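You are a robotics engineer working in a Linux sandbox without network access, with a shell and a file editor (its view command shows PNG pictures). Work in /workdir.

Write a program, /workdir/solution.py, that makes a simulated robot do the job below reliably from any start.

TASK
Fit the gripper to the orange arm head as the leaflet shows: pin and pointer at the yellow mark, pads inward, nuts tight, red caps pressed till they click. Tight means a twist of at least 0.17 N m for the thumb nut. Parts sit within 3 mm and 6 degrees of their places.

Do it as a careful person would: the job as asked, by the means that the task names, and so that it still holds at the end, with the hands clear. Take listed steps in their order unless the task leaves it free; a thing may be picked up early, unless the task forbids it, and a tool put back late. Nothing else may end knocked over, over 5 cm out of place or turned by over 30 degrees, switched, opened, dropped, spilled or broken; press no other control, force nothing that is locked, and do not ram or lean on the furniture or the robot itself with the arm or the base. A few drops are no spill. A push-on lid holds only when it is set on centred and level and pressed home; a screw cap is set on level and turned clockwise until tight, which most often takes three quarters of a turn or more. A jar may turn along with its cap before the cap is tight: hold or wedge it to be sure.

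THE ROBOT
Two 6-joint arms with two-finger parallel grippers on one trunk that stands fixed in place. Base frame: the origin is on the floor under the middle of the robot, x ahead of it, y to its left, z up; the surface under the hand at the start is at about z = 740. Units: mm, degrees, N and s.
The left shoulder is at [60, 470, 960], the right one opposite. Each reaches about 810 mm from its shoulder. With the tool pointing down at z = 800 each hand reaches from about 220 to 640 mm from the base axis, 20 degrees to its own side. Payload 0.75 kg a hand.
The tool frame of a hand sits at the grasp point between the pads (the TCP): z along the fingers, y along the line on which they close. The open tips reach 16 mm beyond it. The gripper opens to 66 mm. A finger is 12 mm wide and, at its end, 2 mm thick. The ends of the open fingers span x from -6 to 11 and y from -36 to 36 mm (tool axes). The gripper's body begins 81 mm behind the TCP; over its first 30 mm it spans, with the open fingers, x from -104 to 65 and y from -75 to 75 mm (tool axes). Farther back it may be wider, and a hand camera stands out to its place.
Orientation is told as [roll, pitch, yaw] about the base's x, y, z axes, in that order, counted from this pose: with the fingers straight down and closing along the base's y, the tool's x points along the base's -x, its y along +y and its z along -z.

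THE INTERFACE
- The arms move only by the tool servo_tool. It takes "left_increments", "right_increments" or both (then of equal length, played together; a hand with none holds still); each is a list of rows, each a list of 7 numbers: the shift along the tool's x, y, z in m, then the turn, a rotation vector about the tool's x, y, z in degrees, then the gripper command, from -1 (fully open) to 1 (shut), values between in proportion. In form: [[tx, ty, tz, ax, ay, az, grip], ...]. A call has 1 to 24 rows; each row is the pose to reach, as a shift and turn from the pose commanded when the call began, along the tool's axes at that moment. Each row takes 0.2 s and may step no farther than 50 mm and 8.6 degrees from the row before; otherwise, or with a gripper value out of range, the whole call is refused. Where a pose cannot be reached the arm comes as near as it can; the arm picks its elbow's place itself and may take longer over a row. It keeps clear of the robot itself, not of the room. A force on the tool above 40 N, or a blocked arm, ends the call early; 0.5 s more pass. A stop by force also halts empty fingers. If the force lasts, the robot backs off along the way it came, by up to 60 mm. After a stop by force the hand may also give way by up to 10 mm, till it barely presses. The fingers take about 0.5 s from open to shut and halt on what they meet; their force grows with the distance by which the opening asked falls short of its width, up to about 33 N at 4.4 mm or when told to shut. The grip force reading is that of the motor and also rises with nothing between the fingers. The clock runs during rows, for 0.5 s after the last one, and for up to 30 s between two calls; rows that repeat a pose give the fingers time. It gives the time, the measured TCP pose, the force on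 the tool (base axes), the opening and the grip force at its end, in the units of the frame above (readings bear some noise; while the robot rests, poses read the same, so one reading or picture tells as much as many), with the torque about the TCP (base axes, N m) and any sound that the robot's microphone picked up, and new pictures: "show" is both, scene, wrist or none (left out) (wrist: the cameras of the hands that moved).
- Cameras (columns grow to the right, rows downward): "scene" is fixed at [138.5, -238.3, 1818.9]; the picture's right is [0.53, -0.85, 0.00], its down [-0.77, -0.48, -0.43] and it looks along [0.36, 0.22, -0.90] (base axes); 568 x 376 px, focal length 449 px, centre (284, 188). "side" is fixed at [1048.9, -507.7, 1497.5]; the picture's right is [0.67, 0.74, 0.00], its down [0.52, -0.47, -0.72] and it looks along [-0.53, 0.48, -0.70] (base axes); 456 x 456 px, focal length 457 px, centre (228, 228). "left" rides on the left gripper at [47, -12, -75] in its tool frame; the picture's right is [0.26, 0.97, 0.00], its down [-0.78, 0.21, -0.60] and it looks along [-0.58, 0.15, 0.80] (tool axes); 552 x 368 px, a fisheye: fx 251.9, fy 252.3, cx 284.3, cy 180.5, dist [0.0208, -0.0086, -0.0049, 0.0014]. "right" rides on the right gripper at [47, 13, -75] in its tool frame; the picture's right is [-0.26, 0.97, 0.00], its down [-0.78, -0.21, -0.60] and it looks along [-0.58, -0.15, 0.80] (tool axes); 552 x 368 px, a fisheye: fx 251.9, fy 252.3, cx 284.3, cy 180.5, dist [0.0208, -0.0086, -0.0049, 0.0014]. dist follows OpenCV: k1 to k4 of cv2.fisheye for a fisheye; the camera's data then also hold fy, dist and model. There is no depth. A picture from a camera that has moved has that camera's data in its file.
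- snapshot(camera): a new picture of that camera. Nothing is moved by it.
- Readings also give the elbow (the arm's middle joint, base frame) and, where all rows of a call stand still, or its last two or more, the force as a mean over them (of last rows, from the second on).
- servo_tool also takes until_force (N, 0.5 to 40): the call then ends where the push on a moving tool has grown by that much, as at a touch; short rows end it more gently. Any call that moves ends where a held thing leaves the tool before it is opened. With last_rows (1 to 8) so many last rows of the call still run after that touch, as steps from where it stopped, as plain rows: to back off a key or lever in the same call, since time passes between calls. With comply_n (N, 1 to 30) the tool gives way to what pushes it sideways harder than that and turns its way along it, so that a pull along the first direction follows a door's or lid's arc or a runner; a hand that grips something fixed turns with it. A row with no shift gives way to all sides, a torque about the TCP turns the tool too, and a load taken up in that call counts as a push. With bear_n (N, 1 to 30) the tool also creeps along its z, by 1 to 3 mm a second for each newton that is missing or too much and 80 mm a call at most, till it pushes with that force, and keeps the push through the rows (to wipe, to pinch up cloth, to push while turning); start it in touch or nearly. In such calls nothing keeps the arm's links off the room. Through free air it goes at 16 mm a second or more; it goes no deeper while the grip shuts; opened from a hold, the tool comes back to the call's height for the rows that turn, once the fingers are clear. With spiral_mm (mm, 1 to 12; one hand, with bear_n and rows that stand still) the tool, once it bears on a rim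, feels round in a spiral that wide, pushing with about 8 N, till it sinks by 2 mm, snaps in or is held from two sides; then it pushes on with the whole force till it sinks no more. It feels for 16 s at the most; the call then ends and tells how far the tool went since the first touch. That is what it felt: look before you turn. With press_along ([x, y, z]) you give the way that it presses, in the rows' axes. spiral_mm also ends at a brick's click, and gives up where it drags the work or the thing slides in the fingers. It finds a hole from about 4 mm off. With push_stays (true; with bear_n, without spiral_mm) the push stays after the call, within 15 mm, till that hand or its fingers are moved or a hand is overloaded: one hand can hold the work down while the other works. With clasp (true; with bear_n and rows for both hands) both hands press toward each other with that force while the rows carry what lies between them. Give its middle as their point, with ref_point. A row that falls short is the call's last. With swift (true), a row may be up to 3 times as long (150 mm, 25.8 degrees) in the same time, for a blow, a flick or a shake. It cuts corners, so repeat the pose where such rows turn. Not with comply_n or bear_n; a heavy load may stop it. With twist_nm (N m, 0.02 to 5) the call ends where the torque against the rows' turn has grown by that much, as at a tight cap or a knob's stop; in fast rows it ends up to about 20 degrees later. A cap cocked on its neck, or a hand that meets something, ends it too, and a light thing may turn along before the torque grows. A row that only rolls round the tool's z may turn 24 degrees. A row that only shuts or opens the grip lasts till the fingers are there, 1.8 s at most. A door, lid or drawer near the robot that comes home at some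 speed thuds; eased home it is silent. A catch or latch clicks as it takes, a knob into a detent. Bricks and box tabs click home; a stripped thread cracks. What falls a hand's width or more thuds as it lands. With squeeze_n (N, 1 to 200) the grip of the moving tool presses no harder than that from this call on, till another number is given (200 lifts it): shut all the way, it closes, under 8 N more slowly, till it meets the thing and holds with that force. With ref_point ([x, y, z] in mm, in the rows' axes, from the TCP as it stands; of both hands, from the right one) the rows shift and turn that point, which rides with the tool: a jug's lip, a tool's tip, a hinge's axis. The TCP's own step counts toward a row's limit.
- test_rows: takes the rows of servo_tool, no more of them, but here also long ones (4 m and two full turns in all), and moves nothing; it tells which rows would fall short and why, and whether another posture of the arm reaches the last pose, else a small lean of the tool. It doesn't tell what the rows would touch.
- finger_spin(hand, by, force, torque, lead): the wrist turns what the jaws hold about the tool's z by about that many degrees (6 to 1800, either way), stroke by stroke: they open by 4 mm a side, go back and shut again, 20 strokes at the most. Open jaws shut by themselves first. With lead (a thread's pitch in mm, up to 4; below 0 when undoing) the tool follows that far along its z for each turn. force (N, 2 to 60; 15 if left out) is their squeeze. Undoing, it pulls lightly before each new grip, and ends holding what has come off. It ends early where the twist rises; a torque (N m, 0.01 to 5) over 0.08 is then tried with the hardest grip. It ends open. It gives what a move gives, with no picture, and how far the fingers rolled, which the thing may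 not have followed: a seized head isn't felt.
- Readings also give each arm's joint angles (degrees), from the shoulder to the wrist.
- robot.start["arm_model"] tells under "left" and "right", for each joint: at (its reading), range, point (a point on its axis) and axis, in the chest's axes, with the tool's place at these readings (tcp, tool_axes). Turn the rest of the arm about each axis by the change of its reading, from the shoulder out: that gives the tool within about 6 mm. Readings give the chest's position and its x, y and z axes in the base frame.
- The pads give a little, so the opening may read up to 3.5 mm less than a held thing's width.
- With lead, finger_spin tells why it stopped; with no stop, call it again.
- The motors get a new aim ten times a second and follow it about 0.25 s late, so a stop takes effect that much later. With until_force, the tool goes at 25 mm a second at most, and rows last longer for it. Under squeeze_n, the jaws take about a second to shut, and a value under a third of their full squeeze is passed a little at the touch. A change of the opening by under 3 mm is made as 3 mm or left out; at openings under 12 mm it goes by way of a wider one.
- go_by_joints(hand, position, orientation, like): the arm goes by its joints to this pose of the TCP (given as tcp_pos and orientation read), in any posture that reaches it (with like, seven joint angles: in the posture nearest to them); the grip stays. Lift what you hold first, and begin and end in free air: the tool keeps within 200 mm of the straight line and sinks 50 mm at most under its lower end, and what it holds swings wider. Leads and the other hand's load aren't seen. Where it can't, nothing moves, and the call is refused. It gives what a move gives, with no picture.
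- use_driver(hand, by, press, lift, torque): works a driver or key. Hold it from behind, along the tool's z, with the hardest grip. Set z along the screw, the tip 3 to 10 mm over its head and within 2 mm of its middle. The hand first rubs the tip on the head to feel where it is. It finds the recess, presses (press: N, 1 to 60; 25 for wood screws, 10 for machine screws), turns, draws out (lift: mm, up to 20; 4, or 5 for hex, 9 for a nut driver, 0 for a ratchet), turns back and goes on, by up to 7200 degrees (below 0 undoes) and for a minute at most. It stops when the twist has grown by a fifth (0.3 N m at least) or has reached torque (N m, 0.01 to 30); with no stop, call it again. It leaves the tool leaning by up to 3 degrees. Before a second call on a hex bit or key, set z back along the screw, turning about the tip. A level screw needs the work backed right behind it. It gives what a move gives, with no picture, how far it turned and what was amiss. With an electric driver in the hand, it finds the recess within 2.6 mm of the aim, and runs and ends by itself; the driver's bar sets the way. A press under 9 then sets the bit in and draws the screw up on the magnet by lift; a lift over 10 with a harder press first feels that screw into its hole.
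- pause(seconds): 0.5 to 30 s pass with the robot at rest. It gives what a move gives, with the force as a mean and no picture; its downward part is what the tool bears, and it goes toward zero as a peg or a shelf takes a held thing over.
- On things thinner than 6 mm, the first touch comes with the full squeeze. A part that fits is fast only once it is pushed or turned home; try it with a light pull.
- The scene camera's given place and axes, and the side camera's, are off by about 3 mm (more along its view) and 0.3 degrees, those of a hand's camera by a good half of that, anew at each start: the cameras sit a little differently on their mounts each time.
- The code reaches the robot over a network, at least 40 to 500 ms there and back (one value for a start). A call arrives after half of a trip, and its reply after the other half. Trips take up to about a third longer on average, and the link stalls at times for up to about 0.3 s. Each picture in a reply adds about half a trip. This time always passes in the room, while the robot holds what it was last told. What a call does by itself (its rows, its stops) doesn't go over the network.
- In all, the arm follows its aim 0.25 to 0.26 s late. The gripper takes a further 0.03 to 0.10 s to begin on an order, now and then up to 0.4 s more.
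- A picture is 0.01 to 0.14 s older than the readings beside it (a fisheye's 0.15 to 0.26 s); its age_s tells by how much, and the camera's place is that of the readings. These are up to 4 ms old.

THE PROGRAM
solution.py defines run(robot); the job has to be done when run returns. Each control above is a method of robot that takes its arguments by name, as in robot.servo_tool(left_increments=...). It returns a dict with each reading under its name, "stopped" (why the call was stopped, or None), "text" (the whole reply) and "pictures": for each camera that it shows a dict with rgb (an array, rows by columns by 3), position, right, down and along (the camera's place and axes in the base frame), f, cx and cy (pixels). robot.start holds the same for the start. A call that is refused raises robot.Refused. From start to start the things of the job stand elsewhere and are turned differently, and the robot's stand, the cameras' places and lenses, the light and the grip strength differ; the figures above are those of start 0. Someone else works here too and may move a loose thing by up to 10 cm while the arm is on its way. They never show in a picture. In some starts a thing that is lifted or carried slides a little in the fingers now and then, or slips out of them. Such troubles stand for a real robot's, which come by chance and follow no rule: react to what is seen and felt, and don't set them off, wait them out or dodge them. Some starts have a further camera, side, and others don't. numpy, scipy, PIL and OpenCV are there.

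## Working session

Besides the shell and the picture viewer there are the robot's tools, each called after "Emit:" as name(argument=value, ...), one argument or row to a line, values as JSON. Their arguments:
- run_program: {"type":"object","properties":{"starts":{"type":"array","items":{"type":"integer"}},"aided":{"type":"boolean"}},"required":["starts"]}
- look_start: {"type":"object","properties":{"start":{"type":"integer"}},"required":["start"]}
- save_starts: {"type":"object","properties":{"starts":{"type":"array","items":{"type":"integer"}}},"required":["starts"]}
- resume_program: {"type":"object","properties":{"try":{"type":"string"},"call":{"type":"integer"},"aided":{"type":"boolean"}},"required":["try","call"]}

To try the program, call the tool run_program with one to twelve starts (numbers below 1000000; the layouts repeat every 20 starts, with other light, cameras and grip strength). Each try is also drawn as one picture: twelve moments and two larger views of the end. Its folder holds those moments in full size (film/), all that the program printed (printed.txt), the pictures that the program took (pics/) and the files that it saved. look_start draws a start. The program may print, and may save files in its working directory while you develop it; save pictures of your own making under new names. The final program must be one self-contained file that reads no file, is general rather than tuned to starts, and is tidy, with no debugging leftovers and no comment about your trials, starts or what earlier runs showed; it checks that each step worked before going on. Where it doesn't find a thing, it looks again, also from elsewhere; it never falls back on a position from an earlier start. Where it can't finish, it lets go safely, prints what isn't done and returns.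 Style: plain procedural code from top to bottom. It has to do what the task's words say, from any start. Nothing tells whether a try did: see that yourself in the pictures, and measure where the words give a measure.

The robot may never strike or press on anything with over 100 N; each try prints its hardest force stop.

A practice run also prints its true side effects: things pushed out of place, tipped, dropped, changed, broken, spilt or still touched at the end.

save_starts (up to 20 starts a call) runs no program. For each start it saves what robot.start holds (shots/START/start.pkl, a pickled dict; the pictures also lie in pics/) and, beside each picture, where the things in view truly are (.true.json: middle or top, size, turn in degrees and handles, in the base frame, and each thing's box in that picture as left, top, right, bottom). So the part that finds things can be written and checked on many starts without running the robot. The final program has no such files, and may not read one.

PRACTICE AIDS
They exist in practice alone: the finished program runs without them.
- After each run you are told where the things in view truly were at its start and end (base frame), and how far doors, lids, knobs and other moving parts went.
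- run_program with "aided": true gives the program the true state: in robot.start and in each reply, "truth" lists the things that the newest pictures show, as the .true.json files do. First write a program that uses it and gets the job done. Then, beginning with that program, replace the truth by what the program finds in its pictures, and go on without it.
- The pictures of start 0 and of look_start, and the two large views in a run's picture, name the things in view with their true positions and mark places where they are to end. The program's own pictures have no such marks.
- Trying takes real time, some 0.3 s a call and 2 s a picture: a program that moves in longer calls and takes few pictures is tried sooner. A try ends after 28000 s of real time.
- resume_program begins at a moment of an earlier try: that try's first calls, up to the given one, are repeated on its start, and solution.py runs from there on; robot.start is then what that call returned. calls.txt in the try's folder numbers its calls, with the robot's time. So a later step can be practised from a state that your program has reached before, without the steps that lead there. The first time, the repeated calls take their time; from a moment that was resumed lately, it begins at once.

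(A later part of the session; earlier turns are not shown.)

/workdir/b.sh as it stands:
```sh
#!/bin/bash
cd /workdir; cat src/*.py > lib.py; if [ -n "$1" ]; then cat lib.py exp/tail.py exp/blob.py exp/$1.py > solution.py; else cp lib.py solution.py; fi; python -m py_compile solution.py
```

```bash
cd /workdir && cat src/d_motion.py
```

```text
# ---------------------------------------------------------------- what is known

world = {}  # the robot, its last readings, the head's pose, and the things on the table and on the head
arms = {}  # for each hand: its last command, its calibration, how its joints trail, and what it holds


def ask(control, **arguments):
    reply = getattr(world["robot"], control)(**arguments)
    if "left_tcp_pos" in reply:
        world["reading"] = reply
    return reply


def reading(hand, name):
    return np.array(world["reading"][f"{hand}_{name}"], float)


def read_pose(hand):
    T = pose(reading(hand, "tcp_pos"))
    T[:3, :3] = Rotation.from_euler("xyz", reading(hand, "orientation"), degrees=True).as_matrix()
    return T @ DOWN


def read_joints(hand, T=None):
    """The joint readings, sharpened with the finer reading of the tool's pose."""
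    q, T = np.delete(reading(hand, "joint angles"), 2), read_pose(hand) if T is None else T
    J = jacobian(hand, q)
    return q + np.linalg.solve(J.T @ J + 0.5 * np.eye(6), J.T @ difference(T, forward(hand, q)))


def joints(hand):
    return read_joints(hand) + arms[hand]["offsets"]


def tool(hand):
    return forward(hand, joints(hand))


def head_model(seats=None):
    """The head with the parts fitted so far, in its own frame."""
    return HEAD + [s for kind, seat in world["fitted"] if seats is None or kind in seats for s in placed(MODELS[kind], seat)]


def obstacles(but=None):
    loose = [dict(s, margin=3) for part in world["loose"] if part is not but for s in placed(MODELS[part["kind"]], part["pose"])]
    return placed(head_model(), world["head"]) + loose + [ROBOT_STAND]


def look(camera):
    """A new view from the scene camera or from a hand's camera."""
    picture = ask("snapshot", camera=camera)["pictures"][camera]
    table = table_colour(picture["rgb"])
    if table is not None:
        world["greens"].setdefault(camera, []).append(table)
    greens = world["greens"].get(camera, [np.array([117.0, 150, 122])])
    view = make_view(picture, camera_pose(picture), np.median(greens, 0))
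    if camera in HANDS:
        arm = arms[camera]
        view["joints"] = read_joints(camera, view["pose"] @ inv(arm["given mount"]))
        view["tool"] = forward(camera, view["joints"] + arm["offsets"])
        view.update(pose=view["tool"] @ arm["mount"], jaws=jaw_solids(reading(camera, "grip_width")))
    return view


# ---------------------------------------------------------------- keeping clear

def filled(corners, spacing):
    """Points along a closed outline."""
    return np.concatenate([np.linspace(a, b, int(norm(b - a) / spacing) + 1, endpoint=False)
                           for a, b in zip(corners, np.roll(corners, -1, 0))])


def box_points(x0, x1, y0, y1, z0, z1, spacing=14):
    axes = [np.linspace(a, b, int((b - a) / spacing) + 2) for a, b in ((x0, x1), (y0, y1), (z0, z1))]
    grid = np.stack(np.meshgrid(*axes), -1).reshape(-1, 3)
    return grid[((grid == grid.min(0)) | (grid == grid.max(0))).any(1)]


JAW_POINTS = np.concatenate([filled(jaw_corners([np.interp(-z, -JAW[:, 0], column) for column in JAW.T], 0, 1), 4 - z / 12)
                             for z in (15.5, 12, 8, 4, 0, -4, -9, -14, -20, -26, -32, -38, -46, -52, -58, -68, -80)])
PALM_POINTS = np.concatenate([box_points(-24, 24, -75, 75, -111, -81), box_points(38, 66, -25, 25, -96, -70, 10),
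                              box_points(-105, -55, -28, 28, -145, -100), box_points(-34, 34, -34, 34, -235, -125, 40)])


def hand_points(opening, load=None):
    """Points on the hand and on what it holds, in the tool frame, and the room that each should keep."""
    jaw = JAW_POINTS + [0, opening / 2, 0]
    points = np.concatenate([jaw, jaw * [1, -1, 1], PALM_POINTS])
    room = 0.06 * np.maximum(norm(points[:, [0, 2]] - TIP[[0, 2], 3], axis=1) - 40, 0)
    if load:
        outline = edge_points(MODELS[load["kind"]], np.array([1.0, 0, 0]), 10)[0]
        points, room = np.r_[points, carried(load["pose"], outline)], np.r_[room, np.zeros(len(outline))]
    return points, room


def clearance(T, shape, solids):
    """The least room left between the hand's shape at this pose and the table, the walls or the solids."""
    points, room = carried(T, shape[0]), shape[1]
    low, high = points.min(0) - 30, points.max(0) + 30
    near = [s for s in solids if s["z"][1] > low[2] and (s["centre"] + s["radius"] > low[:2]).all()
            and (s["centre"] - s["radius"] < high[:2]).all()]
    walls = [np.maximum(on_map(grid, points), points[:, 2] - top) - 4 for top, grid in world["walls"]]
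    return (np.minimum.reduce([distances(near, points), points[:, 2] - TABLE_Z, *walls]) - room).min()


def strain(hand, T):
    """How awkward this tool pose is for the arm; infinite where it is out of reach."""
    stretch = norm(wrist_reach(hand, T))
    if stretch > 599 or stretch < 210:
        return np.inf
    q = backward(hand, T)
    spare = np.minimum(q - JOINT_LOW, JOINT_HIGH - q)
    if spare.min() < 9 or q[4] < 16 or abs(q[3]) > 125:
        return np.inf
    return (max(stretch - 560, 0) / 26) ** 2 + (max(40 - q[4], 0) / 16) ** 2 + (q[3] / 90) ** 2 + (q[5] / 200) ** 2


def within_reach(hand, T, stretch=600.5):
    """The pose, drawn in towards the shoulder where it lies too far out."""
    d = wrist_reach(hand, T)
    share = min(np.sqrt(max(stretch ** 2 - d[2] ** 2, 0)) / np.hypot(d[0], d[1]), 1)
    return pose((share - 1) * d * [1, 1, 0]) @ T


def straight(hand, start, goal, step):
    """Joint angles along the straight way from one tool pose to another."""
    way = difference(goal @ TIP, start @ TIP)
    count = int(max(norm(way[:3]) / step, norm(way[3:]) * 4 / step)) + 1
    poses = [pose((start @ TIP)[:3, 3] + share * way[:3], share * way[3:]) @ pose(turn=twist(start)[3:]) @ inv(TIP)
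             for share in np.arange(1, count + 1) / count]
    return [backward(hand, within_reach(hand, T)) for T in poses]


def swing(hand, start, end, step):
    """Joint angles along the even way from one posture to another."""
    poses = [forward(hand, q) for q in np.linspace(start, end, 9)]
    ways = np.array([difference(b, a) for a, b in zip(poses, poses[1:])])
    count = int(max(8 * norm(ways[:, :3], axis=1).max(), 40 * norm(ways[:, 3:], axis=1).max(), 5 * abs(end - start).max()) / step) + 1
    return list(np.linspace(start, end, count + 1)[1:])


def route(hand, goal):
    """A way to the goal that keeps clear of everything: up, across and down again, no higher than it has to."""
    arm, start, solids = arms[hand], tool(hand), obstacles()
    shape, step = hand_points(reading(hand, "grip_width"), arm["load"]), 24 if arm["load"] else 34
    ends = np.array([start[:3, 3], goal[:3, 3]])
    least = min(clearance(T, shape, solids) for T in (start, goal))
    best = (-np.inf, None)
    for level in range(int(ends[:, 2].min()), 1180, 30):
        up, over = (within_reach(hand, raised(T, max(level - T[2, 3], 0))) for T in (start, goal))
        path = straight(hand, start, up, step * 0.6)
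        path += swing(hand, path[-1], backward(hand, over), step) + straight(hand, over, goal, step * 0.6)
        spare = np.inf
        for q in [q for a, b in zip([path[0]] + path, path) for q in ((a + b) / 2, b)]:
            T = forward(hand, q)
            wanted = min(22, least - 1 + 0.35 * norm(ends[:, :2] - T[:2, 3], axis=1).min())
            spare = min(spare, clearance(T, shape, solids) - wanted, (q - JOINT_LOW).min() - 5, (JOINT_HIGH - q).min() - 5)
            if spare < best[0]:
                break
        if spare >= 0:
            return path
        best = max(best, (spare, path), key=lambda option: option[0])
    if best[0] < -6:
        raise Trouble(f"the {hand} hand has no clear way")
    return best[1]


# ---------------------------------------------------------------- moving
# Each joint sags under its load and, by friction, stops short of its command. The commands allow for both, and what is
# left over is learnt as the arm moves.

WEIGHT = dict(plate=0.25, body=1.3)  # as a share of an arm link's


def trail(hand, q):
    """For each joint in this posture: how far it sags beyond its command, and how far friction holds it back."""
    frames, load = links(hand, q), arms[hand]["load"]
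    points = np.array([F[:3, 3] for F in frames])
    masses = ((1, (points[1] + points[2]) / 2, 2), (1, (points[2] + points[3]) / 2, 3), (1.2, (3 * points[5] + points[6]) / 4, 6),
              (WEIGHT.get(load["kind"], 0) if load else 0, points[6], 6))
    lever = -sum(mass * jacobian(hand, q, point)[2] * (np.arange(6) < count) for mass, point, count in masses)
    sag = lever * [0, 0.066, 0.07, 0.4, 0.3, 0] + arms[hand]["bias"]
    return sag, abs(lever) * [0, 0.028, 0.012, 0, 0, 0] + [0.31, 0.17, 0.34, 0.05, 0.08, 0.18]


def anchor(hand):
    """Reckon the commanded pose from the readings, after a call that has changed it."""
    arms[hand]["sent"] = forward(hand, read_joints(hand) - trail(hand, joints(hand))[0])


def send(hand, poses, **options):
    """Command these poses of the tool, one for each row. Gives the last reply."""
    arm, steps = arms[hand], []
    for T in poses:
        last = steps[-1] if steps else arm["sent"]
        way = twist(inv(last) @ T)
        count = int(max(norm(way[:3]) / 48, norm(way[3:]) / 8.3)) + 1
        steps += [last @ pose(way[:3] * i / count, way[3:] * i / count) for i in range(1, count + 1)]
    for first in range(0, len(steps), 24):
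        batch = steps[first:first + 24]
        rows = [[*(twist(inv(arm["sent"]) @ T) * [1e-3, 1e-3, 1e-3, 1, 1, 1]).tolist(), 1 - arm["opening"] / 33] for T in batch]
        reply = ask("servo_tool", **{f"{hand}_increments": rows}, **options)
        arm["sent"] = batch[-1]
        if reply["stopped"]:
            arm["sent"] = read_pose(hand)
            break
        if "out of reach" in reply["text"]:
            anchor(hand)
            return dict(reply, stopped="out of reach")
    return reply


def follow(hand, path, learn=True, **options):
    """Take the joints along this path."""
    arm, here, way, poses = arms[hand], joints(hand), np.zeros(6), []
    for q in path:
        moves = abs(q - here) > 0.025
        way, here = np.where(moves, np.sign(q - here), way), np.where(moves, q, here)
        sag, friction = trail(hand, q)
        poses.append(forward(hand, q - arm["offsets"] - sag + way * friction))
    reply = send(hand, poses, **options)
    if learn and not reply["stopped"]:
        arm["bias"] = arm["bias"] + np.clip(joints(hand) - path[-1], -1, 1) * abs(way) * [0.7, 0.7, 0.7, 0.3, 0.3, 0.3]
    return reply


def glide(hand, goal, step=8.0, **options):
    return follow(hand, straight(hand, tool(hand), goal, step), **options)


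def travel(hand, goal):
    for other in HANDS:
        if other != hand and norm(goal[:3, 3] - rest_pose(hand)[:3, 3]) > 1:
            park(other)
    reply = follow(hand, route(hand, goal))
    if reply["stopped"]:
        raise Trouble(f"the {hand} arm was stopped: {reply['stopped']}")


def settle(hand, goal, point=TIP, within=0.8, tries=4):
    """Bring a point of the tool to where it lies at the goal; its height matters least. Gives the miss that is left."""
    weight = np.array([1, 1, 0.3, 1, 1, 1])
    for attempt in range(tries + 1):
        q = joints(hand)
        now = forward(hand, q) @ point
        miss = difference(goal @ point, now) * weight
        if attempt == tries or max(norm(miss[:3]), norm(miss[3:])) < within:
            return norm(miss[:3])
        J = jacobian(hand, q, now[:3, 3]) * weight[:, None]
        step = np.linalg.solve(J.T @ J + 0.1 * np.eye(6), J.T @ miss)
        follow(hand, [q + step / 2, q + step])


def grip(hand, opening, rows=3, **options):
    """Open or shut the fingers while the arm rests."""
    arms[hand]["opening"] = float(np.clip(opening, 0, 66))
    return send(hand, [arms[hand]["sent"]] * rows, **options)


def bear(hand, force, **options):
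    """Push straight down with this force, then ease off."""
    reply = grip(hand, arms[hand]["opening"], 6, bear_n=force, press_along=(-tool(hand)[2, :3]).tolist(), **options)
    anchor(hand)
    return reply


def rest_pose(hand):
    return tool_at((100, 225 * SIDE[hand], 1030), -80 * SIDE[hand])


def take_over(hand):
    """Go to the rest pose by the joints; from then on the commanded pose is known."""
    T = rest_pose(hand)
    ask("go_by_joints", hand=hand, position=T[:3, 3].tolist(),
        orientation=Rotation.from_matrix((T @ DOWN)[:3, :3]).as_euler("xyz", degrees=True).tolist())
    arms[hand].update(sent=T, bias=np.zeros(6))


def park(hand):
    if norm(tool(hand)[:3, 3] - rest_pose(hand)[:3, 3]) > 60:
        travel(hand, rest_pose(hand))
        take_over(hand)


# ---------------------------------------------------------------- calibration
# The joints stand some degrees from where they are read. Pictures of the flange tell by how much.

def refine_calibration():
    """Fit the head's pose, the joints' offsets and the cameras' mounts to all sightings of the head."""
    def unpack(x):
        own = {hand: (y[:6], arms[hand]["given mount"] @ pose(y[6:9], y[9:])) for hand, y in zip(HANDS, x[4:].reshape(2, 12))}
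        return upright(*x[:4]), own

    def misses(x):
        head, own = unpack(x)
        seen = [weight @ twist(inv(head) @ forward(hand, q + own[hand][0]) @ own[hand][1] @ T)
                for hand, q, T, weight in world["sightings"]]
        return np.r_[np.concatenate(seen), (x - world["first guess"]) / spread]

    spread = np.r_[7, 7, 1, 0.4, np.tile([1, 1, 1, 4, 4, 4, 1.2, 1.2, 1.2, 0.2, 0.2, 0.2], 2)]
    world["calibration"] = least_squares(misses, world["calibration"], loss="soft_l1", f_scale=2, x_scale=spread, max_nfev=12).x
    world["head"], own = unpack(world["calibration"])
    for hand in HANDS:
        arms[hand]["offsets"], arms[hand]["mount"] = own[hand]


def sight_head(hand, rough):
    """Measure the head in a new picture and add that to the calibration. Tells whether it was seen well."""
    view, model, T = look(hand), head_model(), world["head"]
    axis = pose(view["pose"][:3, 3]) @ pose(turn=twist(view["tool"])[3:])
    turns = (-6, -3, 0, 3, 6) if rough else (0,)
    T = max((match_colours(view, model, axis @ pose(turn=(0, 0, turn)) @ inv(axis) @ T, 54 if rough else 24, on_table=False)
             for turn in turns), key=lambda match: match[0])[1]
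    starts = [T @ pose(turn=(0, 0, turn)) for turn in (0, -3, 3)] + [world["head"]]
    T = max((fit_edges(view, model, T, (10, 10, 10, 4, 4, 4), (8, 6, 4, 3, 2, 1.5)) for T in starts), key=lambda fit: fit[0])[1]
    found, T, information = fit_edges(view, model, T, (10, 10, 10, 4, 4, 4), (2, 1.5, 1, 1))
    if found < 0.6:
        return False
    doubt = 4 * inv(information + 1e-4 * np.eye(6)) + np.diag([0.25, 0.25, 0.25, 0.05, 0.05, 0.05]) ** 2
    world["sightings"].append((hand, view["joints"], inv(view["pose"]) @ T, np.linalg.cholesky(inv(doubt)).T))
    refine_calibration()
    return True


def calibrate(hand):
    """Look at the flange from several postures that differ as much as possible."""
    centre, solids, shape = world["head"][:3, 3], obstacles(), hand_points(66)
    heading = np.degrees(np.arctan2(*(centre - shoulder(hand))[1::-1]))
    stands = [(yaw, lean, back) for yaw in (0, -35, 35, -65, 65) for lean in (25, 10, 35, -10) for back in (125, 85)]
    poses = [tool_at(centre, heading + yaw, lean) @ pose((-22, 0, -back)) for yaw, lean, back in stands]
    poses = [within_reach(hand, T, 585) for T in poses if norm(within_reach(hand, T, 585)[:3, 3] - T[:3, 3]) < 50]
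    poses = [T for T in poses if strain(hand, T) < 4.5 and clearance(T, shape, solids) > 22]
    tried, good = [], 0
    while good < 5 and len(tried) < min(len(poses), 12):
        aim = max(poses, key=lambda T: min(norm(backward(hand, T) - q) for q in tried)) if good else poses[len(tried)]
        tried.append(backward(hand, aim))
        travel(hand, within_reach(hand, raised(aim, 0 if good else 20)))
        grip(hand, 66, 1)
        good += sight_head(hand, rough=good < 2)
    if good < 3:
        raise Trouble(f"the {hand} hand's camera does not see the flange well")
```

```bash
cd /workdir && cat src/e_plan.py src/f_job.py
```

```text
# ---------------------------------------------------------------- keeping track of the loose parts

# The steps of the leaflet: each part and its seat on the head.
STEPS = [("pin", upright(0, -PIN_Y, -14.5)), ("ring", upright(0, 0, -13.5)), ("plate", upright(0, 0, 0, -90)),
         ("body", upright(0, 0, 12, -90)), ("washer", upright(0, -STUD_Y, 20)), ("washer", upright(0, STUD_Y, 20)),
         ("nut", upright(0, -STUD_Y, 29)), ("nut", upright(0, STUD_Y, 29)),
         ("finger", upright(POST_X, 0, 59.5, -90)), ("finger", upright(-POST_X, 0, 59.5, 90)),
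         ("cap", upright(POST_X, 0, 71.7)), ("cap", upright(-POST_X, 0, 71.7))]


def kinds_left():
    return [kind for kind, _ in STEPS[len(world["fitted"]):]]


def head_solids():
    return placed(head_model(), world["head"])


def overlap(a, b):
    middle = carried(a["pose"], extent(MODELS[a["kind"]])[0] * [1, 1, 0])
    return distances(placed(MODELS[b["kind"]], b["pose"]), middle[None])[0] < 8


def note_parts(view):
    """Bring the list of loose parts up to date with this view."""
    head = head_solids()
    known = [dict(part, fresh=True) for part in find_parts(view, sorted(set(kinds_left())), head, world["walls"])]
    for part in world["loose"]:
        kind, T = part["kind"], part["pose"]
        if norm(T[:3, 3] - view["pose"][:3, 3]) > 420 or share_shown(view, kind, T, obstacles(part)) < 0.7:
            known.append(dict(part, fresh=False))
        elif match_colours(view, MODELS[kind], T, 12, head)[0] > 0.45:
            known.append(dict(part, fresh=True, sure=0.92 * part["sure"]))
    world["loose"] = kept = []
    for part in sorted(known, key=lambda part: -part["sure"]):
        spare = kinds_left().count(part["kind"]) - [other["kind"] for other in kept].count(part["kind"])
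        if spare > 0 and not any(overlap(part, other) or overlap(other, part) for other in kept):
            kept.append(part)


def overview(hand, variant):
    """Views of the table on this hand's side, from places that differ with the variant."""
    y, yaw = ((250, 0), (130, -25), (370, 15), (60, -50))[variant % 4]
    views = []
    for x, lean in ((260, 0), (390, 0), (500, 5)):
        T = within_reach(hand, tool_at((x - 15 * (variant % 3), y * SIDE[hand], 985), yaw * SIDE[hand], lean), 590)
        if np.isfinite(strain(hand, T)):
            travel(hand, T)
            grip(hand, 66, 1)
            views.append(look(hand))
    return views


def search(kind):
    """Look over the table, from ever new places, till a part of this kind is known."""
    for _ in range(8):
        if any(part["kind"] == kind for part in world["loose"]):
            return
        world["searches"] += 1
        for view in overview(HANDS[world["searches"] % 2], world["searches"] // 2):
            note_parts(view)
    raise Trouble(f"the {kind} was not found")


# ---------------------------------------------------------------- choosing a hand and a grip
# The flange lies at the edge of the arms' reach, so the tool mostly has to lean. A part that no hand can both take and
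# fit is first set down in a better place.

# Where the fingertips go on each part, the tool's turns on it (a round part takes any), and its width there.
HOLDS = {"pin": [((0, 0, 15.3), (0,), 12)], "ring": [((0, 0, 14.8), (0,), 28)], "plate": [((0, 0, 2), (0, 180), 50)],
         "body": [((0, 0, 20), (90, 270), 40), ((29, 0, 1.5), (0, 180), 32), ((-29, 0, 1.5), (0, 180), 32)],
         "washer": [((0, 0, 1.5), (0,), 22)], "nut": [((0, 0, 11), (0,), 24)],
         "finger": [((0, -19.6, 33), (90, 270), 24), ((0, -21.6, 35), (0, 180), 12.7)], "cap": [((0, 0, 6), (0,), 18)]}
LEANS = (0, 8, 16, 24, 31, 38, 44, 50, -12, -24, -36)
ROLLS = {"finger": (0, -8, 8), "cap": (0, -10, 10, -18, 18, -25, 25)}

# How far above its seat each part first meets what takes it.
DEPTH = dict(pin=14.5, ring=13.5, plate=37, body=25, washer=17, nut=8, finger=21, cap=9.5)
HOVER = 7.0


def grasps(kind):
    """All ways to hold a part, each with the tool's pose in the part's frame."""
    ways = []
    for point, yaws, width in HOLDS[kind]:
        for yaw, lean, roll in itertools.product(yaws, LEANS, ROLLS.get(kind, (0,))):
            sine = abs(np.sin(np.radians([lean, roll])))
            ways.append(dict(tool=tool_at(np.add(point, (0, 0, 5 * sine[0] + 0.4 * width * sine[1])), yaw, lean, roll),
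                             width=width / np.cos(np.radians(roll)), lean=lean, roll=roll, effort=(lean / 45) ** 2 + abs(roll) / 5 + abs(point[0]) / 10))
    return ways


def best_stand(hand, kind, grasp, T, rise, shape, solids):
    """The cost of holding a part at this pose and of lifting it from there, and the tool's best pose for that."""
    options = []
    for turn in range(0, 360, 15) if kind in ROUND else (0,):
        stand = T @ pose(turn=(0, 0, turn)) @ grasp["tool"]
        cost = strain(hand, stand)
        options.append(((cost + strain(hand, raised(stand, rise))) / 2 if np.isfinite(cost) else cost, stand))
    best = (np.inf, None)
    for cost, stand in sorted(options, key=lambda option: option[0]):
        if cost >= best[0]:
            break
        if clearance(stand, shape, solids) > 0.2:
            cost += (max(6 - clearance(raised(stand, 6), shape, solids), 0) / 2) ** 2
            best = min(best, (cost, stand), key=lambda option: option[0])
    return best


def free_spots(kind, solids):
    """Poses on the table, near its middle, where this part would stand clear of the others."""
    radius = extent(MODELS[kind])[1]
    places = np.array([(x, y, TABLE_Z) for x in range(270, 560, 20) for y in range(-400, 401, 20)], float)
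    room = np.minimum.reduce([distances(solids, places), on_map(world["walls"][0][1], places), on_map(world["table"], places) - 15])
    rank = np.hypot(places[:, 0] - 330, places[:, 1]) - 3 * np.minimum(room - radius, 45)
    spots = []
    for place in places[[i for i in np.argsort(rank) if room[i] > 0.85 * radius + 8]]:
        if len(spots) < 8 and all(norm(place - other) > 70 for other in spots):
            spots.append(place)
    return [upright(*place, yaw) for place in spots for yaw in ((0,) if kind in ROUND else range(0, 360, 30))]


def plan(part, seat):
    """The next move of this part: the hand, the grasp, where the tool takes it and leaves it, and a spot if it is only moved."""
    kind, solids, takes, fits = part["kind"], obstacles(part), [], []
    for grasp in grasps(kind):
        wide, narrow = hand_points(min(grasp["width"] + 16, 66)), hand_points(grasp["width"] + 7)
        narrow = [np.concatenate(both) for both in zip(narrow, hand_points(grasp["width"] - 3))]
        for hand in HANDS:
            take, start = best_stand(hand, kind, grasp, part["pose"], 40, wide, solids)
            fit, end = best_stand(hand, kind, grasp, world["head"] @ seat, DEPTH[kind] + HOVER, narrow, solids)
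            takes.append(dict(cost=take + grasp["effort"], hand=hand, grasp=grasp, start=start, end=end, shape=wide, spot=None))
            fits.append(dict(takes[-1], cost=2 * fit + grasp["effort"]))
    best = min((dict(take, cost=take["cost"] + fit["cost"]) for take, fit in zip(takes, fits)), key=lambda move: move["cost"])

    def by_way_of(spot, moves):
        found = dict(cost=np.inf)
        for move in sorted(moves, key=lambda move: move["cost"]):
            if move["cost"] >= min(found["cost"], best["cost"]):
                break
            cost, stand = best_stand(move["hand"], kind, move["grasp"], spot, 40, move["shape"], solids)
            found = min(found, dict(move, cost=move["cost"] + cost, end=stand, spot=spot), key=lambda move: move["cost"])
        return found

    detour = 4 + 4 * world["detours"]
    for spot in free_spots(kind, solids):
        if best["cost"] > detour + min(move["cost"] for move in takes) + min(move["cost"] for move in fits):
            first = by_way_of(spot, takes)
            if np.isfinite(first["cost"]):
                first["cost"] += by_way_of(spot, fits)["cost"] + detour
                best = min(best, first, key=lambda move: move["cost"])
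    return best


# ---------------------------------------------------------------- taking a part

def choose(kind, seat):
    """The part of this kind that is easiest to fit, freshly seen from close by, and its next move."""
    for part in world["loose"]:
        part["fresh"] = False
    for _ in range(6):
        search(kind)
        options = [(part, plan(part, seat)) for part in world["loose"] if part["kind"] == kind]
        part, move = min(options, key=lambda option: option[1]["cost"] - 1.5 * option[0]["fresh"] - 5 * option[0]["sure"])
        if not np.isfinite(move["cost"]):
            raise Trouble(f"no hand can take and fit the {kind}")
        hand, stand = move["hand"], move["start"]
        if part["fresh"] and norm(tool(hand)[:3, 3] - part["pose"][:3, 3]) < 220:
            return part, move
        aim = stand @ pose((-12, 0, -min(95 / -stand[2, 2], 120)))
        while clearance(within_reach(hand, aim, 597), hand_points(66), obstacles()) < 15:
            aim = raised(aim, 10)
        travel(hand, within_reach(hand, aim, 597))
        grip(hand, 66, 2)
        note_parts(look(hand))
    raise Trouble(f"the {kind} was not seen from close by")


def measure_load(hand, view):
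    """Measure where the held part sits between the fingers."""
    load = arms[hand]["load"]
    model, T, pivot = MODELS[load["kind"]], view["tool"] @ load["pose"], view["tool"] @ TIP
    found, T, _ = fit_edges(view, model, T, (1.5, 0.5, 1.5, 1, 3, 1), (4, 3, 2, 1.5, 1, 1), pivot=pivot)
    load["pose"] = inv(view["tool"]) @ T
    return found


def take(part, move):
    """Measure the part from just above, grip it and lift it."""
    hand, grasp, kind = move["hand"], move["grasp"], part["kind"]
    part["pose"] = move["start"] @ inv(grasp["tool"])
    grip(hand, min(max(grasp["width"] + 16, 32), 66), 1)
    travel(hand, raised(move["start"], 26))
    settle(hand, raised(move["start"], 26), within=2, tries=2)
    score, T = measure_part(look(hand), kind, part["pose"], obstacles(part))
    change = twist(inv(part["pose"]) @ T)
    if score < 0.55 or norm(change[:3]) > 14 or abs(change[5]) > 15:
        part["sure"] = 0.3
        raise Trouble(f"the {kind} is not where it was seen")
    part["pose"], stand = T, T @ grasp["tool"]
    settle(hand, raised(stand, 22), within=1, tries=3)
    grip(hand, min(grasp["width"] + 16, 66), 1)
    glide(hand, stand, 4, learn=False)
    if (tool(hand) - stand)[2, 3] > 3:
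        glide(hand, raised(stand, 30))
        raise Trouble(f"the fingers did not get down to the {kind}")
    settle(hand, stand, within=1, tries=2)
    slip = (inv(stand) @ tool(hand))[:3, 3] * [1, 0, 1]
    grip(hand, 0, 4)
    world["loose"] = [other for other in world["loose"] if other is not part]
    arms[hand]["load"] = dict(kind=kind, pose=inv(grasp["tool"] @ pose(slip)), width=grasp["width"])
    glide(hand, raised(stand, 30), 6)
    measure_load(hand, look(hand))


# ---------------------------------------------------------------- fitting a part

def measure_head(view, seat, others=()):
    """The head's pose as this view shows it, surest near this seat."""
    head = world["head"]
    found, T, _ = fit_edges(view, head_model(), head, (2, 2, 1.5, 0.4, 0.4, 0.5), (6, 4, 3, 2, 1.5, 1), others, head @ seat)
    return T


def align(hand, seat):
    """Hold the part just above its seat, by sight. Gives the seat's pose as seen from there."""
    load = arms[hand]["load"]
    place, height = world["head"] @ seat, DEPTH[load["kind"]] + HOVER
    travel(hand, raised(place, height + 8) @ inv(load["pose"]))
    for _ in range(3):
        settle(hand, raised(place, height) @ inv(load["pose"]), load["pose"], 1.2)
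        view = look(hand)
        measure_load(hand, view)
        held = view["tool"] @ load["pose"]
        place = measure_head(view, seat, placed(MODELS[load["kind"]], held)) @ seat
        if load["kind"] in ROUND:
            load["pose"] = load["pose"] @ pose(turn=(0, 0, yaw_of(inv(held) @ place)))
        miss = twist(inv(raised(place, height)) @ view["tool"] @ load["pose"])
        if norm(miss[:2]) < 4 and norm(miss[3:]) < 2:
            break
    settle(hand, raised(place, height - 2) @ inv(load["pose"]), load["pose"], 0.6)
    return place


def height_above(hand, place):
    return (inv(place) @ tool(hand) @ arms[hand]["load"]["pose"])[2, 3]


def lower(hand, place, height):
    """Take the held part straight down to this height above its place. Gives the height that it has got to."""
    glide(hand, place @ pose((0, 0, height)) @ inv(arms[hand]["load"]["pose"]), 2.0, learn=False)
    return height_above(hand, place)


def insert(hand, place, depth):
    """Lower the held part into its place; where it lands on a rim, feel round for the hole."""
    lower(hand, place, depth - 3)
    for _ in range(4):
        bear(hand, 12, spiral_mm=4)
        if height_above(hand, place) < 2:
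            return
    raise Trouble("the part does not go in")


def let_go(hand):
    """Open the fingers a little and draw them back."""
    width = arms[hand]["load"]["width"]
    grip(hand, width + 7, 3)
    arms[hand]["load"] = None
    glide(hand, raised(tool(hand) @ pose((0, 0, -40)), 8), 6)


def inspect(hand, kind, seat):
    """How well the part shows at its seat, and how far from it."""
    grip(hand, 66, 2)
    view = look(hand)
    head = measure_head(view, seat, placed(MODELS[kind], world["head"] @ seat))
    found, T, _ = fit_edges(view, MODELS[kind], head @ seat, (1, 1, 4, 2, 2, 2), (6, 4, 3, 2, 1.5, 1), placed(head_model(), head))
    return found, twist(inv(head @ seat) @ T)


def fit_part(kind, seat):
    world["detours"] = 0
    while True:
        part, move = choose(kind, seat)
        hand = move["hand"]
        take(part, move)
        place = move["end"] @ inv(move["grasp"]["tool"])
        if move["spot"] is None:
            break
        travel(hand, raised(place, 20) @ inv(arms[hand]["load"]["pose"]))
        lower(hand, place, 1)
        bear(hand, 4)
        let_go(hand)
        world["loose"].append(dict(kind=kind, pose=place, sure=0.7))
        world["detours"] += 1
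    insert(hand, align(hand, inv(world["head"]) @ place), DEPTH[kind])
    let_go(hand)
    inspect(hand, kind, seat)
    world["fitted"].append((kind, seat))


# ---------------------------------------------------------------- the job

def begin(robot):
    world.update(robot=robot, reading=robot.start, greens={}, fitted=[], loose=[], walls=[], sightings=[], searches=1)
    for hand in HANDS:
        mount = inv(read_pose(hand)) @ camera_pose(robot.start["pictures"][hand])
        arms[hand] = {"given mount": mount, "mount": mount, "offsets": np.zeros(6), "load": None, "opening": 66.0}
    for hand in HANDS:
        take_over(hand)
    views = [look("scene")]
    score, head = find_head(views[0])
    world.update(head=head, calibration=np.r_[head[:3, 3], yaw_of(head), np.zeros(24)])
    world["first guess"] = world["calibration"].copy()
    for hand in HANDS:
        calibrate(hand)
        views += overview(hand, 0)
    world["table"], world["walls"] = map_table(views, head_solids())
    for view in views[1:]:
        note_parts(view)
```

```bash
cd /workdir && cat exp/tail.py exp/t3.py mk.py dv.py; cat p1.py
```

```text
# ======== development wrapper ========
import pickle as _pk, time as _tm, traceback as _tb, base64 as _b64, zlib as _zl
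np.set_printoptions(precision=2,suppress=True,linewidth=200)
_D=dict(calls=[],fits=[],views=[],states=[],n=0); _T={}
_NAME={'centring ring':'ring','index pin':'pin','adaptor plate':'plate','gripper body':'body','thick washer':'washer','gripper finger':'finger','thumb nut':'nut','lock cap':'cap'}
_ask=ask
def ask(control,**k):
    r=_ask(control,**k); _D['n']+=1
    _D['calls'].append((control,k,{a:b for a,b in r.items() if a!='pictures'}))
    if 'out of reach' in r.get('text',''): print('   [short]',_D['n'],r['text'][r['text'].index('out of reach')+45:][:110])
    if r.get('stopped'): print('   [stopped]',r['stopped'])
    for l in r.get('text','').split('\n'):
        if 'sound' in l.lower() or 'click' in l.lower() or 'thud' in l.lower() or 'crack' in l.lower(): print('   [heard]',_D['n'],l[:200])
    return r
_look=look
def look(c):
    v=_look(c); v['id']=len(_D['views']); _D['views'].append(dict({k:x for k,x in v.items() if k not in('maps','smooth')},cam=c,call=_D['n'],green=np.median(world['greens'].get(c,[np.array([117.,150,122])]),0),truth=_D['calls'][-1][2].get('truth'))); return v
def _wrap(name):
    f=globals()[name]
    def g(view,*a,**k):
        r=f(view,*a,**k)
        if _D['views'] and _D['views'][view['id']]['cam']!='scene': _D['fits'].append((name,view['id'],a,k,r))
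        return r
    globals()[name]=g
_wrap('fit_edges')
def _state():
    w={k:v for k,v in world.items() if k not in('robot','reading')}; _D['states'].append((_D['n'],_pk.dumps((w,arms))))
def _restore(robot,blob):
    w,a=_pk.loads(_zl.decompress(_b64.b64decode(blob))); world.update(w,robot=robot,reading=robot.start); arms.update(a); _D['n']=_N0; _D['calls'].append(('start',{},{k:x for k,x in robot.start.items() if k!='pictures'}))
def _truth(kind=None):
    for c in _D['calls'][::-1]:
        if c[2].get('truth'): return [(_NAME[t['name']],t['centre'],t['yaw'],t['tilt'],t['foot_top_z'][0]) for t in c[2]['truth'] if t['name'] in _NAME and kind in (None,_NAME[t['name']])]
def _guard(f,robot):
    try: f(robot)
    except Exception: print(_tb.format_exc()[-1500:])
    _pk.dump(_D,open('dev.pkl','wb')); print('calls',_D['n'],'views',len(_D['views']),'cpu %.0f'%_tm.process_time(),'time',world['reading']['time'],'settle',np.mean(_D.get('settles',[0]),0))

def _f(x):
    if isinstance(x,np.ndarray) and x.shape==(4,4): return '<%.1f %.1f %.1f y%.1f t%.1f>'%(*x[:3,3],yaw_of(x),tilt_of(x))
    if isinstance(x,(tuple,list)): return ' '.join(map(_f,x))
    if isinstance(x,np.ndarray): return str(np.round(x,1))
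    return '%.2f'%x if isinstance(x,float) else str(x)[:40]
def _trace(name,fmt):
    f=globals()[name]
    def g(*a,**k):
        r=f(*a,**k); print(' %d'%_D['n'],name,fmt(r,*a)); return r
    globals()[name]=g
def _hl(h):
    L=arms[h]['load']; return _f(twist(inv(TIP)@L['pose']@L.get('g',np.eye(4))@TIP))+' w%.1f'%reading(h,'grip_width')
def _cmp():
    tr={}
    for c in _D['calls']:
        for t in c[2].get('truth') or []:
            if t['name'] in _NAME: tr[(_NAME[t['name']],round(t['centre'][0]/9),round(t['centre'][1]/9))]=t
    out=[]
    for p in world['loose']:
        c=(p['pose']@pose({'body':(6,0,0),'finger':(0,-8,0)}.get(p['kind'],(0,0,0))))[:2,3]
        d=min([norm(np.array(t['centre'][:2])-c) for k,t in tr.items() if k[0]==p['kind']]+[999]); out.append('%s %.2f/%.0f'%(p['kind'][:2],p['sure'],d))
    print('map',len(out),*out)
_trace('choose',lambda r,*a:'%s %s %s lean%d roll%d cost%.1f %s'%(a[0],_f(r[0]['pose']),r[1]['hand'],r[1]['grasp']['lean'],r[1]['grasp']['roll'],r[1]['cost'],'RELAY'+_f(r[1]['spot']) if r[1]['spot'] is not None else ''))
_ml=measure_load
def measure_load(h,v):
    a=arms[h]['load']['pose']; r=_ml(h,v); print(' %d load v%d f%.2f'%(_D['n'],v['id'],r),_f(twist(inv(TIP)@arms[h]['load']['pose']@inv(a)@TIP)),'w%.1f'%reading(h,'grip_width')); return r
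_trace('measure_head',lambda r,v,seat,*a:'f%.2f '%_D['fits'][-1][4][0]+_f(difference(r@seat,world['head']@seat)))
_trace('lower',lambda r,h,p,z:'%.1f -> %.1f xy%s'%(z,r,_f((inv(p)@tool(h)@arms[h]['load']['pose'])[:2,3])))
_trace('inspect',lambda r,*a:_f(r))
_trace('bear',lambda r,h,*a:'t%.1f '%(r['time']-_D['calls'][-2][2].get('time',0))+_f(difference(tool(h)@TIP,forward(h,_q(h,-2)+arms[h]['offsets'])@TIP))+' F'+_f(reading(h,'ft_force'))+' | '+_txt(r))
def _txt(r): return ' | '.join(l for l in r['text'].split('\n') if not l.startswith(('left_','right_','time','chest','left joints','right joints')))[:300]
def _q(h,i):
    w=world['reading']; world['reading']=[c[2] for c in _D['calls'] if 'left_tcp_pos' in c[2]][i]; q=read_joints(h); world['reading']=w; return q
_se=settle
def settle(h,g,*a,**k):
    n=_D['n']; r=_se(h,g,*a,**k); _D.setdefault('settles',[]).append((_D['n']-n,r)); return r
def _main(robot):
    begin(robot); _cmp(); _state()
    for kind,seat in STEPS[:6]:
        fit_part(kind,seat); _state()
def run(robot): _guard(_main,robot)
import sys,pickle,zlib,base64,glob
D=pickle.load(open(glob.glob(f'/workdir/runs/{int(sys.argv[1]):03d}_start{sys.argv[2]}/dev.pkl')[0],'rb'))
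n,b=D['states'][int(sys.argv[3])]; print('states at',[s[0] for s in D['states']],'-> call',n)
open('/workdir/exp/blob.py','w').write('_BLOB=%r; _N0=%d\n'%(base64.b64encode(zlib.compress(b)).decode(),n))
exec(open('/workdir/lib.py').read())
import pickle,glob,sys,time
from mont import mont
np.set_printoptions(precision=2,suppress=True,linewidth=200)
NAME={'centring ring':'ring','index pin':'pin','adaptor plate':'plate','gripper body':'body','thick washer':'washer','gripper finger':'finger','thumb nut':'nut','lock cap':'cap'}
def tpose(t):
    k=NAME[t['name']]; return k,upright(*t['centre'][:2],t['foot_top_z'][0],t['yaw'])@pose({'body':(-6,0,0),'finger':(0,8,0)}.get(k,(0,0,0)))
def load(run,s=None): return pickle.load(open(glob.glob(f'/workdir/runs/{run:03d}_start{"*" if s is None else s}/dev.pkl')[0],'rb'))
def getview(D,i):
    v=D['views'][i]; w=make_view(v['lens'],v['pose'],v['green']); w.update({k:x for k,x in v.items()}); return w
def draw(v,model,T,others=(),im=None,s=1,col=(255,0,255),o=(0,0),sp=3):
    eye=carried(inv(T),v['pose'][:3,3]); P,_=edge_points(model,eye,sp*norm(eye)/v['lens']['f']); R=P-eye
    ok=(cast(model,eye,R)[0]>1-.5/norm(R,axis=1))&shown(v,carried(T,P),others); uv=pixels_of(v,carried(T,P[ok]))
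    if im is not None:
        for u in (uv-o+.5)*s-.5: cv2.circle(im,tuple((u*16).astype(int)),14 if s<2 else 18,col,-1,cv2.LINE_AA,4)
    return uv
def overlay(v,items,size=440,pad=20,txt=''):
    uv=np.concatenate([draw(v,*it) for it in items]); H,W=v['smooth'].shape[:2]
    if len(uv)==0 or pad>300: lo,hi=np.zeros(2,int),np.array([W,H])
    else: lo=np.maximum(uv.min(0)-pad,0).astype(int); hi=np.minimum(uv.max(0)+pad,(W,H)).astype(int)
    s=size/(hi-lo).max(); im=cv2.resize(np.clip(v['lens']['rgb'][lo[1]:hi[1],lo[0]:hi[0]]*(np.array([117,150,122])/v['green']),0,255).astype(np.uint8)[...,::-1],None,fx=s,fy=s,interpolation=cv2.INTER_CUBIC)
    for it,c in zip(items,[(255,0,255),(255,255,0),(0,255,255)]*9): draw(v,*it[:2],it[2] if len(it)>2 else (),im,s,c,lo)
    if v['jaws']: im=im[::-1,::-1].copy()
    cv2.putText(im,txt,(3,14),0,.5,(0,0,0),3); cv2.putText(im,txt,(3,14),0,.5,(255,255,255),1); return im
def state(D,i=-1):
    w,a=pickle.loads(D['states'][i][1]); world.update(w); arms.update(a)
from dv import *
from dev import truth
heads=pickle.load(open('heads.pkl','rb'))
D=load(8,21); state(D); world['walls']=[]
far=np.full(MAP_X.shape,999.,np.float32); world['walls']=[(820,far)]
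def dbg(p,seat):
    k=p['kind']; so=obstacles(p); f=lambda T,r,w,h:min(best_stand(h,k,g,T,r,hand_points(min(66,g['width']+w)),so)[0] for g in grasps(k))
    bl=[(q['kind'],q['pose'][:2,3].round()) for q in world['loose'] if q is not p and norm(q['pose'][:2,3]-p['pose'][:2,3])<130]
    return str(bl)+'\n   [%s yaw%.0f take %.1f %.1f fit %.1f %.1f spots %d]\n'%(p['pose'][:2,3].round(),yaw_of(p['pose']),*[f(p['pose'],40,16,h) for h in HANDS],*[f(world['head']@seat,DEPTH[k]+5,7,h) for h in HANDS],len(free_spots(k,so)))
for s in map(int,sys.argv[1:]):
    h=heads[s]; h=h if np.shape(h)==(4,4) else h[1]
    world['head']=upright(round((h[0,3]-490)/50)*50+490,round((h[1,3]-20)/50)*50+20,840); world['fitted']=[]
    world['loose']=[dict(kind=k,pose=T) for k,T in (tpose(t) for t in truth(s) if t['name'] in NAME)]; out=[]; t0=time.time()
    for kind,seat in STEPS:
        world['detours']=0
        ps=[p for p in world['loose'] if p['kind']==kind]
        if ps:
            p,m=min(((p,plan(p,seat)) for p in ps),key=lambda o:o[1]['cost']); txt=''
            for rep in range(3):
                if not np.isfinite(m['cost']): txt+='NONE'+dbg(p,seat); break
                txt+='%s%d%s:%.1f'%(m['hand'][0],m['grasp']['lean'],'/%d'%m['grasp']['roll'] if m['grasp']['roll'] else '',m['cost'])
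                if m['spot'] is None: break
                p['pose']=m['spot']; world['detours']+=1; m=plan(p,seat); txt+='>'
            out.append(kind[:2]+' '+txt); world['loose']=[q for q in world['loose'] if q is not p]
        world['fitted'].append((kind,seat))
    print(s,world['head'][:2,3],' | '.join(out),'%.0fs'%(time.time()-t0))
```

```bash
cd /workdir && ./b.sh t3
```

```text
(no output)
```

Emit:
run_program(
  starts=[0],
  aided=true,
)

```text
start 0: the program ran to its end; ended at 355 s after 181 calls; force stops 0; side effects: none; picture: runs/012_start0/film.png
truly, at the start (base frame, mm): centring ring middle [383.0, 213.0, 752.0], turned -4.0 degrees; index pin middle [349.0, 80.0, 752.0], turned 15.0 degrees; adaptor plate middle [497.0, 274.0, 746.0], turned 117.0 degrees; gripper body middle [695.0, 284.0, 774.0], turned 88.0 degrees; thick washer middle [403.0, -392.0, 744.0], turned 147.0 degrees; gripper finger middle [316.0, -68.0, 767.0], turned 42.0 degrees; thick washer middle [476.0, -186.0, 744.0], turned 58.0 degrees; gripper finger middle [657.0, -334.0, 767.0], turned 176.0 degrees; thumb nut middle [532.0, -152.0, 752.0], turned 5.0 degrees; lock cap middle [569.0, -275.0, 748.0], turned 131.0 degrees; thumb nut middle [484.0, -257.0, 752.0], turned -85.0 degrees; lock cap middle [461.0, -388.0, 748.0], turned -167.0 degrees
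truly, at the end (base frame, mm): centring ring middle [490.0, 19.0, 839.0], turned 79.0 degrees; adaptor plate middle [491.0, 20.0, 846.0], turned -90.0 degrees; gripper body middle [696.0, 284.0, 774.0], turned 88.0 degrees; thick washer middle [403.0, -392.0, 744.0], turned 147.0 degrees; gripper finger middle [316.0, -68.0, 767.0], turned 42.0 degrees; thick washer middle [476.0, -186.0, 744.0], turned 58.0 degrees; gripper finger middle [657.0, -334.0, 767.0], turned 176.0 degrees; thumb nut middle [532.0, -152.0, 752.0], turned 5.0 degrees; lock cap middle [569.0, -275.0, 748.0], turned 131.0 degrees; thumb nut middle [484.0, -257.0, 752.0], turned -85.0 degrees; lock cap middle [461.0, -388.0, 748.0], turned -167.0 degrees
 [ 0.2  0.3  0.1  0.2 -0.1  0. ]
 83 inspect 0.80 [ 0.1 -0.1 -0.5  0.2 -0.   0. ]
 86 choose ring <383.6 209.4 739.9 y0.0 t0.0> left lean24 roll0 cost1.0 
 101 load v24 f0.88 [-1.5 -0.6  0.6  0.1 -2.3  0.1] w26.5
 108 load v25 f0.92 [ 0.2 -0.1  0.   0.4  0.1 -0.1] w26.5
 108 measure_head f0.82 [ 0.3 -0.1 -0.   0.1 -0.   0.1]
 113 load v26 f0.90 [ 0.  -0.  -0.1  0.1  0.2 -0. ] w26.5
 113 measure_head f0.83 [ 0.3  0.1 -0.2  0.2  0.   0.1]
 116 lower 10.5 -> 10.0 xy[ 0.2 -1. ]
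 117 bear t18.1 [ -0.2   0.3 -10.9  -1.8  -1.4   1.1] F[-3.5  8.4 12.6] | the left tool went since the first touch: [-1.1, 1.0, 0.0]
   [short] 118 n: row 1 (row 1: the arm can't take that pose from this posture; short by 0.0 mm and 3.0 degrees)
right_tcp_po
 121 measure_head f0.90 [ 0.4 -0.2 -0.1  0.1  0.1 -0.2]
 121 inspect 0.90 [-0.1 -0.6 -1.1  0.7 -0.   0. ]
 124 choose plate <497.2 271.4 741.0 y116.6 t0.0> left lean-24 roll0 cost1.8 
 139 load v30 f0.82 [ 0.1 -0.8  2.  -0.4  2.6 -0.9] w49.5
 147 load v31 f0.87 [-0.1 -0.   0.2  0.3 -0.   0.2] w49.3
 147 measure_head f1.00 [-0.1  0.3 -0.2 -0.  -0.  -0. ]
 152 load v32 f0.87 [ 0.  -0.   0.   0.1 -0.   0. ] w49.3
 152 measure_head f0.99 [-0.2  0.   0.  -0.  -0.  -0. ]
 157 load v33 f0.86 [-0.1 -0.   0.  -0.1  0.  -0. ] w49.3
 157 measure_head f0.99 [ 0.1 -0.  -0.1 -0.  -0.  -0. ]
 162 lower 34.0 -> 31.2 xy[-1.3 -0.8]
   [stopped] stopped in row 6 (left hand): it sank and bears again, or is held from two sides; the commanded pose is now the measured one
 163 bear t4.4 [  1.3   0.6 -32.2   0.2   0.3   0.1] F[-6.   5.2 -0.4] | the left tool went since the first touch: [0.0, 0.3, -24.0] | stopped in row 6 (left hand): it sank and bears again, or is held from two sides; the commanded pose is now the measured one
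 167 measure_head f0.95 [ 0.1 -0.4  0.1  0.1 -0.1 -0.1]
 167 inspect 0.81 [ 0.4  0.7 -0.   0.8  0.6  0.1]
 170 choose body <695.1 272.4 740.1 y88.2 t0.0> left lean31 roll0 cost6.5 RELAY<550.0 300.0 740.0 y150.0 t0.0>
Traceback (most recent call last):
  File "solution.py", line 1272, in _guard
    try: f(robot)
         ~^^^^^^^
  File "solution.py", line 1316, in _main
    fit_part(kind,seat); _state()
    ~~~~~~~~^^^^^^^^^^^
  File "solution.py", line 1202, in fit_part
    take(part, move)
    ~~~~^^^^^^^^^^^^
  File "solution.py", line 1121, in take
    raise Trouble(f"the fingers did not get down to the {kind}")
<run_path>.Trouble: the fingers did not get down to the body

calls 181 views 37 cpu 60 time 355.1 settle [2.55 4.19]
```

```bash
cd /workdir; head -40 runs/012_start0/printed.txt | cut -c1-330
```

```text
map 12 nu 0.83/5 nu 0.82/4 pl 0.79/2 fi 0.75/7 ri 0.74/3 bo 0.72/1 wa 0.72/7 fi 0.71/6 wa 0.71/5 ca 0.70/5 ca 0.64/6 pi 0.62/8
 60 choose pin <348.9 78.0 739.9 y0.0 t0.0> left lean24 roll0 cost1.4 
 72 load v19 f0.79 [-0.1 -0.6  1.   0.4  1.3 -0.2] w10.6
 76 load v20 f0.74 [-0.1 -0.   0.2 -0.   0.3  0. ] w10.6
 76 measure_head f0.84 [-0.1  0.2 -0.4  0.2  0.   0.1]
 78 lower 11.5 -> 11.7 xy[ 0.5 -1.2]
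 79 bear t18.1 [  1.2  -0.4 -13.6  -2.5  -1.8  -1. ] F[ 6.9 -8.9  7.1] | the left tool went since the first touch: [-0.1, 0.7, -2.1]
 83 measure_head f0.84 [ 0.2  0.3  0.1  0.2 -0.1  0. ]
 83 inspect 0.80 [ 0.1 -0.1 -0.5  0.2 -0.   0. ]
 86 choose ring <383.6 209.4 739.9 y0.0 t0.0> left lean24 roll0 cost1.0 
 101 load v24 f0.88 [-1.5 -0.6  0.6  0.1 -2.3  0.1] w26.5
 108 load v25 f0.92 [ 0.2 -0.1  0.   0.4  0.1 -0.1] w26.5
 108 measure_head f0.82 [ 0.3 -0.1 -0.   0.1 -0.   0.1]
 113 load v26 f0.90 [ 0.  -0.  -0.1  0.1  0.2 -0. ] w26.5
 113 measure_head f0.83 [ 0.3  0.1 -0.2  0.2  0.   0.1]
 116 lower 10.5 -> 10.0 xy[ 0.2 -1. ]
 117 bear t18.1 [ -0.2   0.3 -10.9  -1.8  -1.4   1.1] F[-3.5  8.4 12.6] | the left tool went since the first touch: [-1.1, 1.0, 0.0]
   [short] 118 n: row 1 (row 1: the arm can't take that pose from this posture; short by 0.0 mm and 3.0 degrees)
right_tcp_po
 121 measure_head f0.90 [ 0.4 -0.2 -0.1  0.1  0.1 -0.2]
 121 inspect 0.90 [-0.1 -0.6 -1.1  0.7 -0.   0. ]
 124 choose plate <497.2 271.4 741.0 y116.6 t0.0> left lean-24 roll0 cost1.8 
 139 load v30 f0.82 [ 0.1 -0.8  2.  -0.4  2.6 -0.9] w49.5
 147 load v31 f0.87 [-0.1 -0.   0.2  0.3 -0.   0.2] w49.3
 147 measure_head f1.00 [-0.1  0.3 -0.2 -0.  -0.  -0. ]
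 152 load v32 f0.87 [ 0.  -0.   0.   0.1 -0.   0. ] w49.3
 152 measure_head f0.99 [-0.2  0.   0.  -0.  -0.  -0. ]
 157 load v33 f0.86 [-0.1 -0.   0.  -0.1  0.  -0. ] w49.3
 157 measure_head f0.99 [ 0.1 -0.  -0.1 -0.  -0.  -0. ]
 162 lower 34.0 -> 31.2 xy[-1.3 -0.8]
   [stopped] stopped in row 6 (left hand): it sank and bears again, or is held from two sides; the commanded pose is now the measured one
 163 bear t4.4 [  1.3   0.6 -32.2   0.2   0.3   0.1] F[-6.   5.2 -0.4] | the left tool went since the first touch: [0.0, 0.3, -24.0] | stopped in row 6 (left hand): it sank and bears again, or is held from two sides; the commanded pose is now the measured one
 167 measure_head f0.95 [ 0.1 -0.4  0.1  0.1 -0.1 -0.1]
 167 inspect 0.81 [ 0.4  0.7 -0.   0.8  0.6  0.1]
 170 choose body <695.1 272.4 740.1 y88.2 t0.0> left lean31 roll0 cost6.5 RELAY<550.0 300.0 740.0 y150.0 t0.0>
Traceback (most recent call last):
  File "solution.py", line 1272, in _guard
    try: f(robot)
         ~^^^^^^^
  File "solution.py", line 1316, in _main
```

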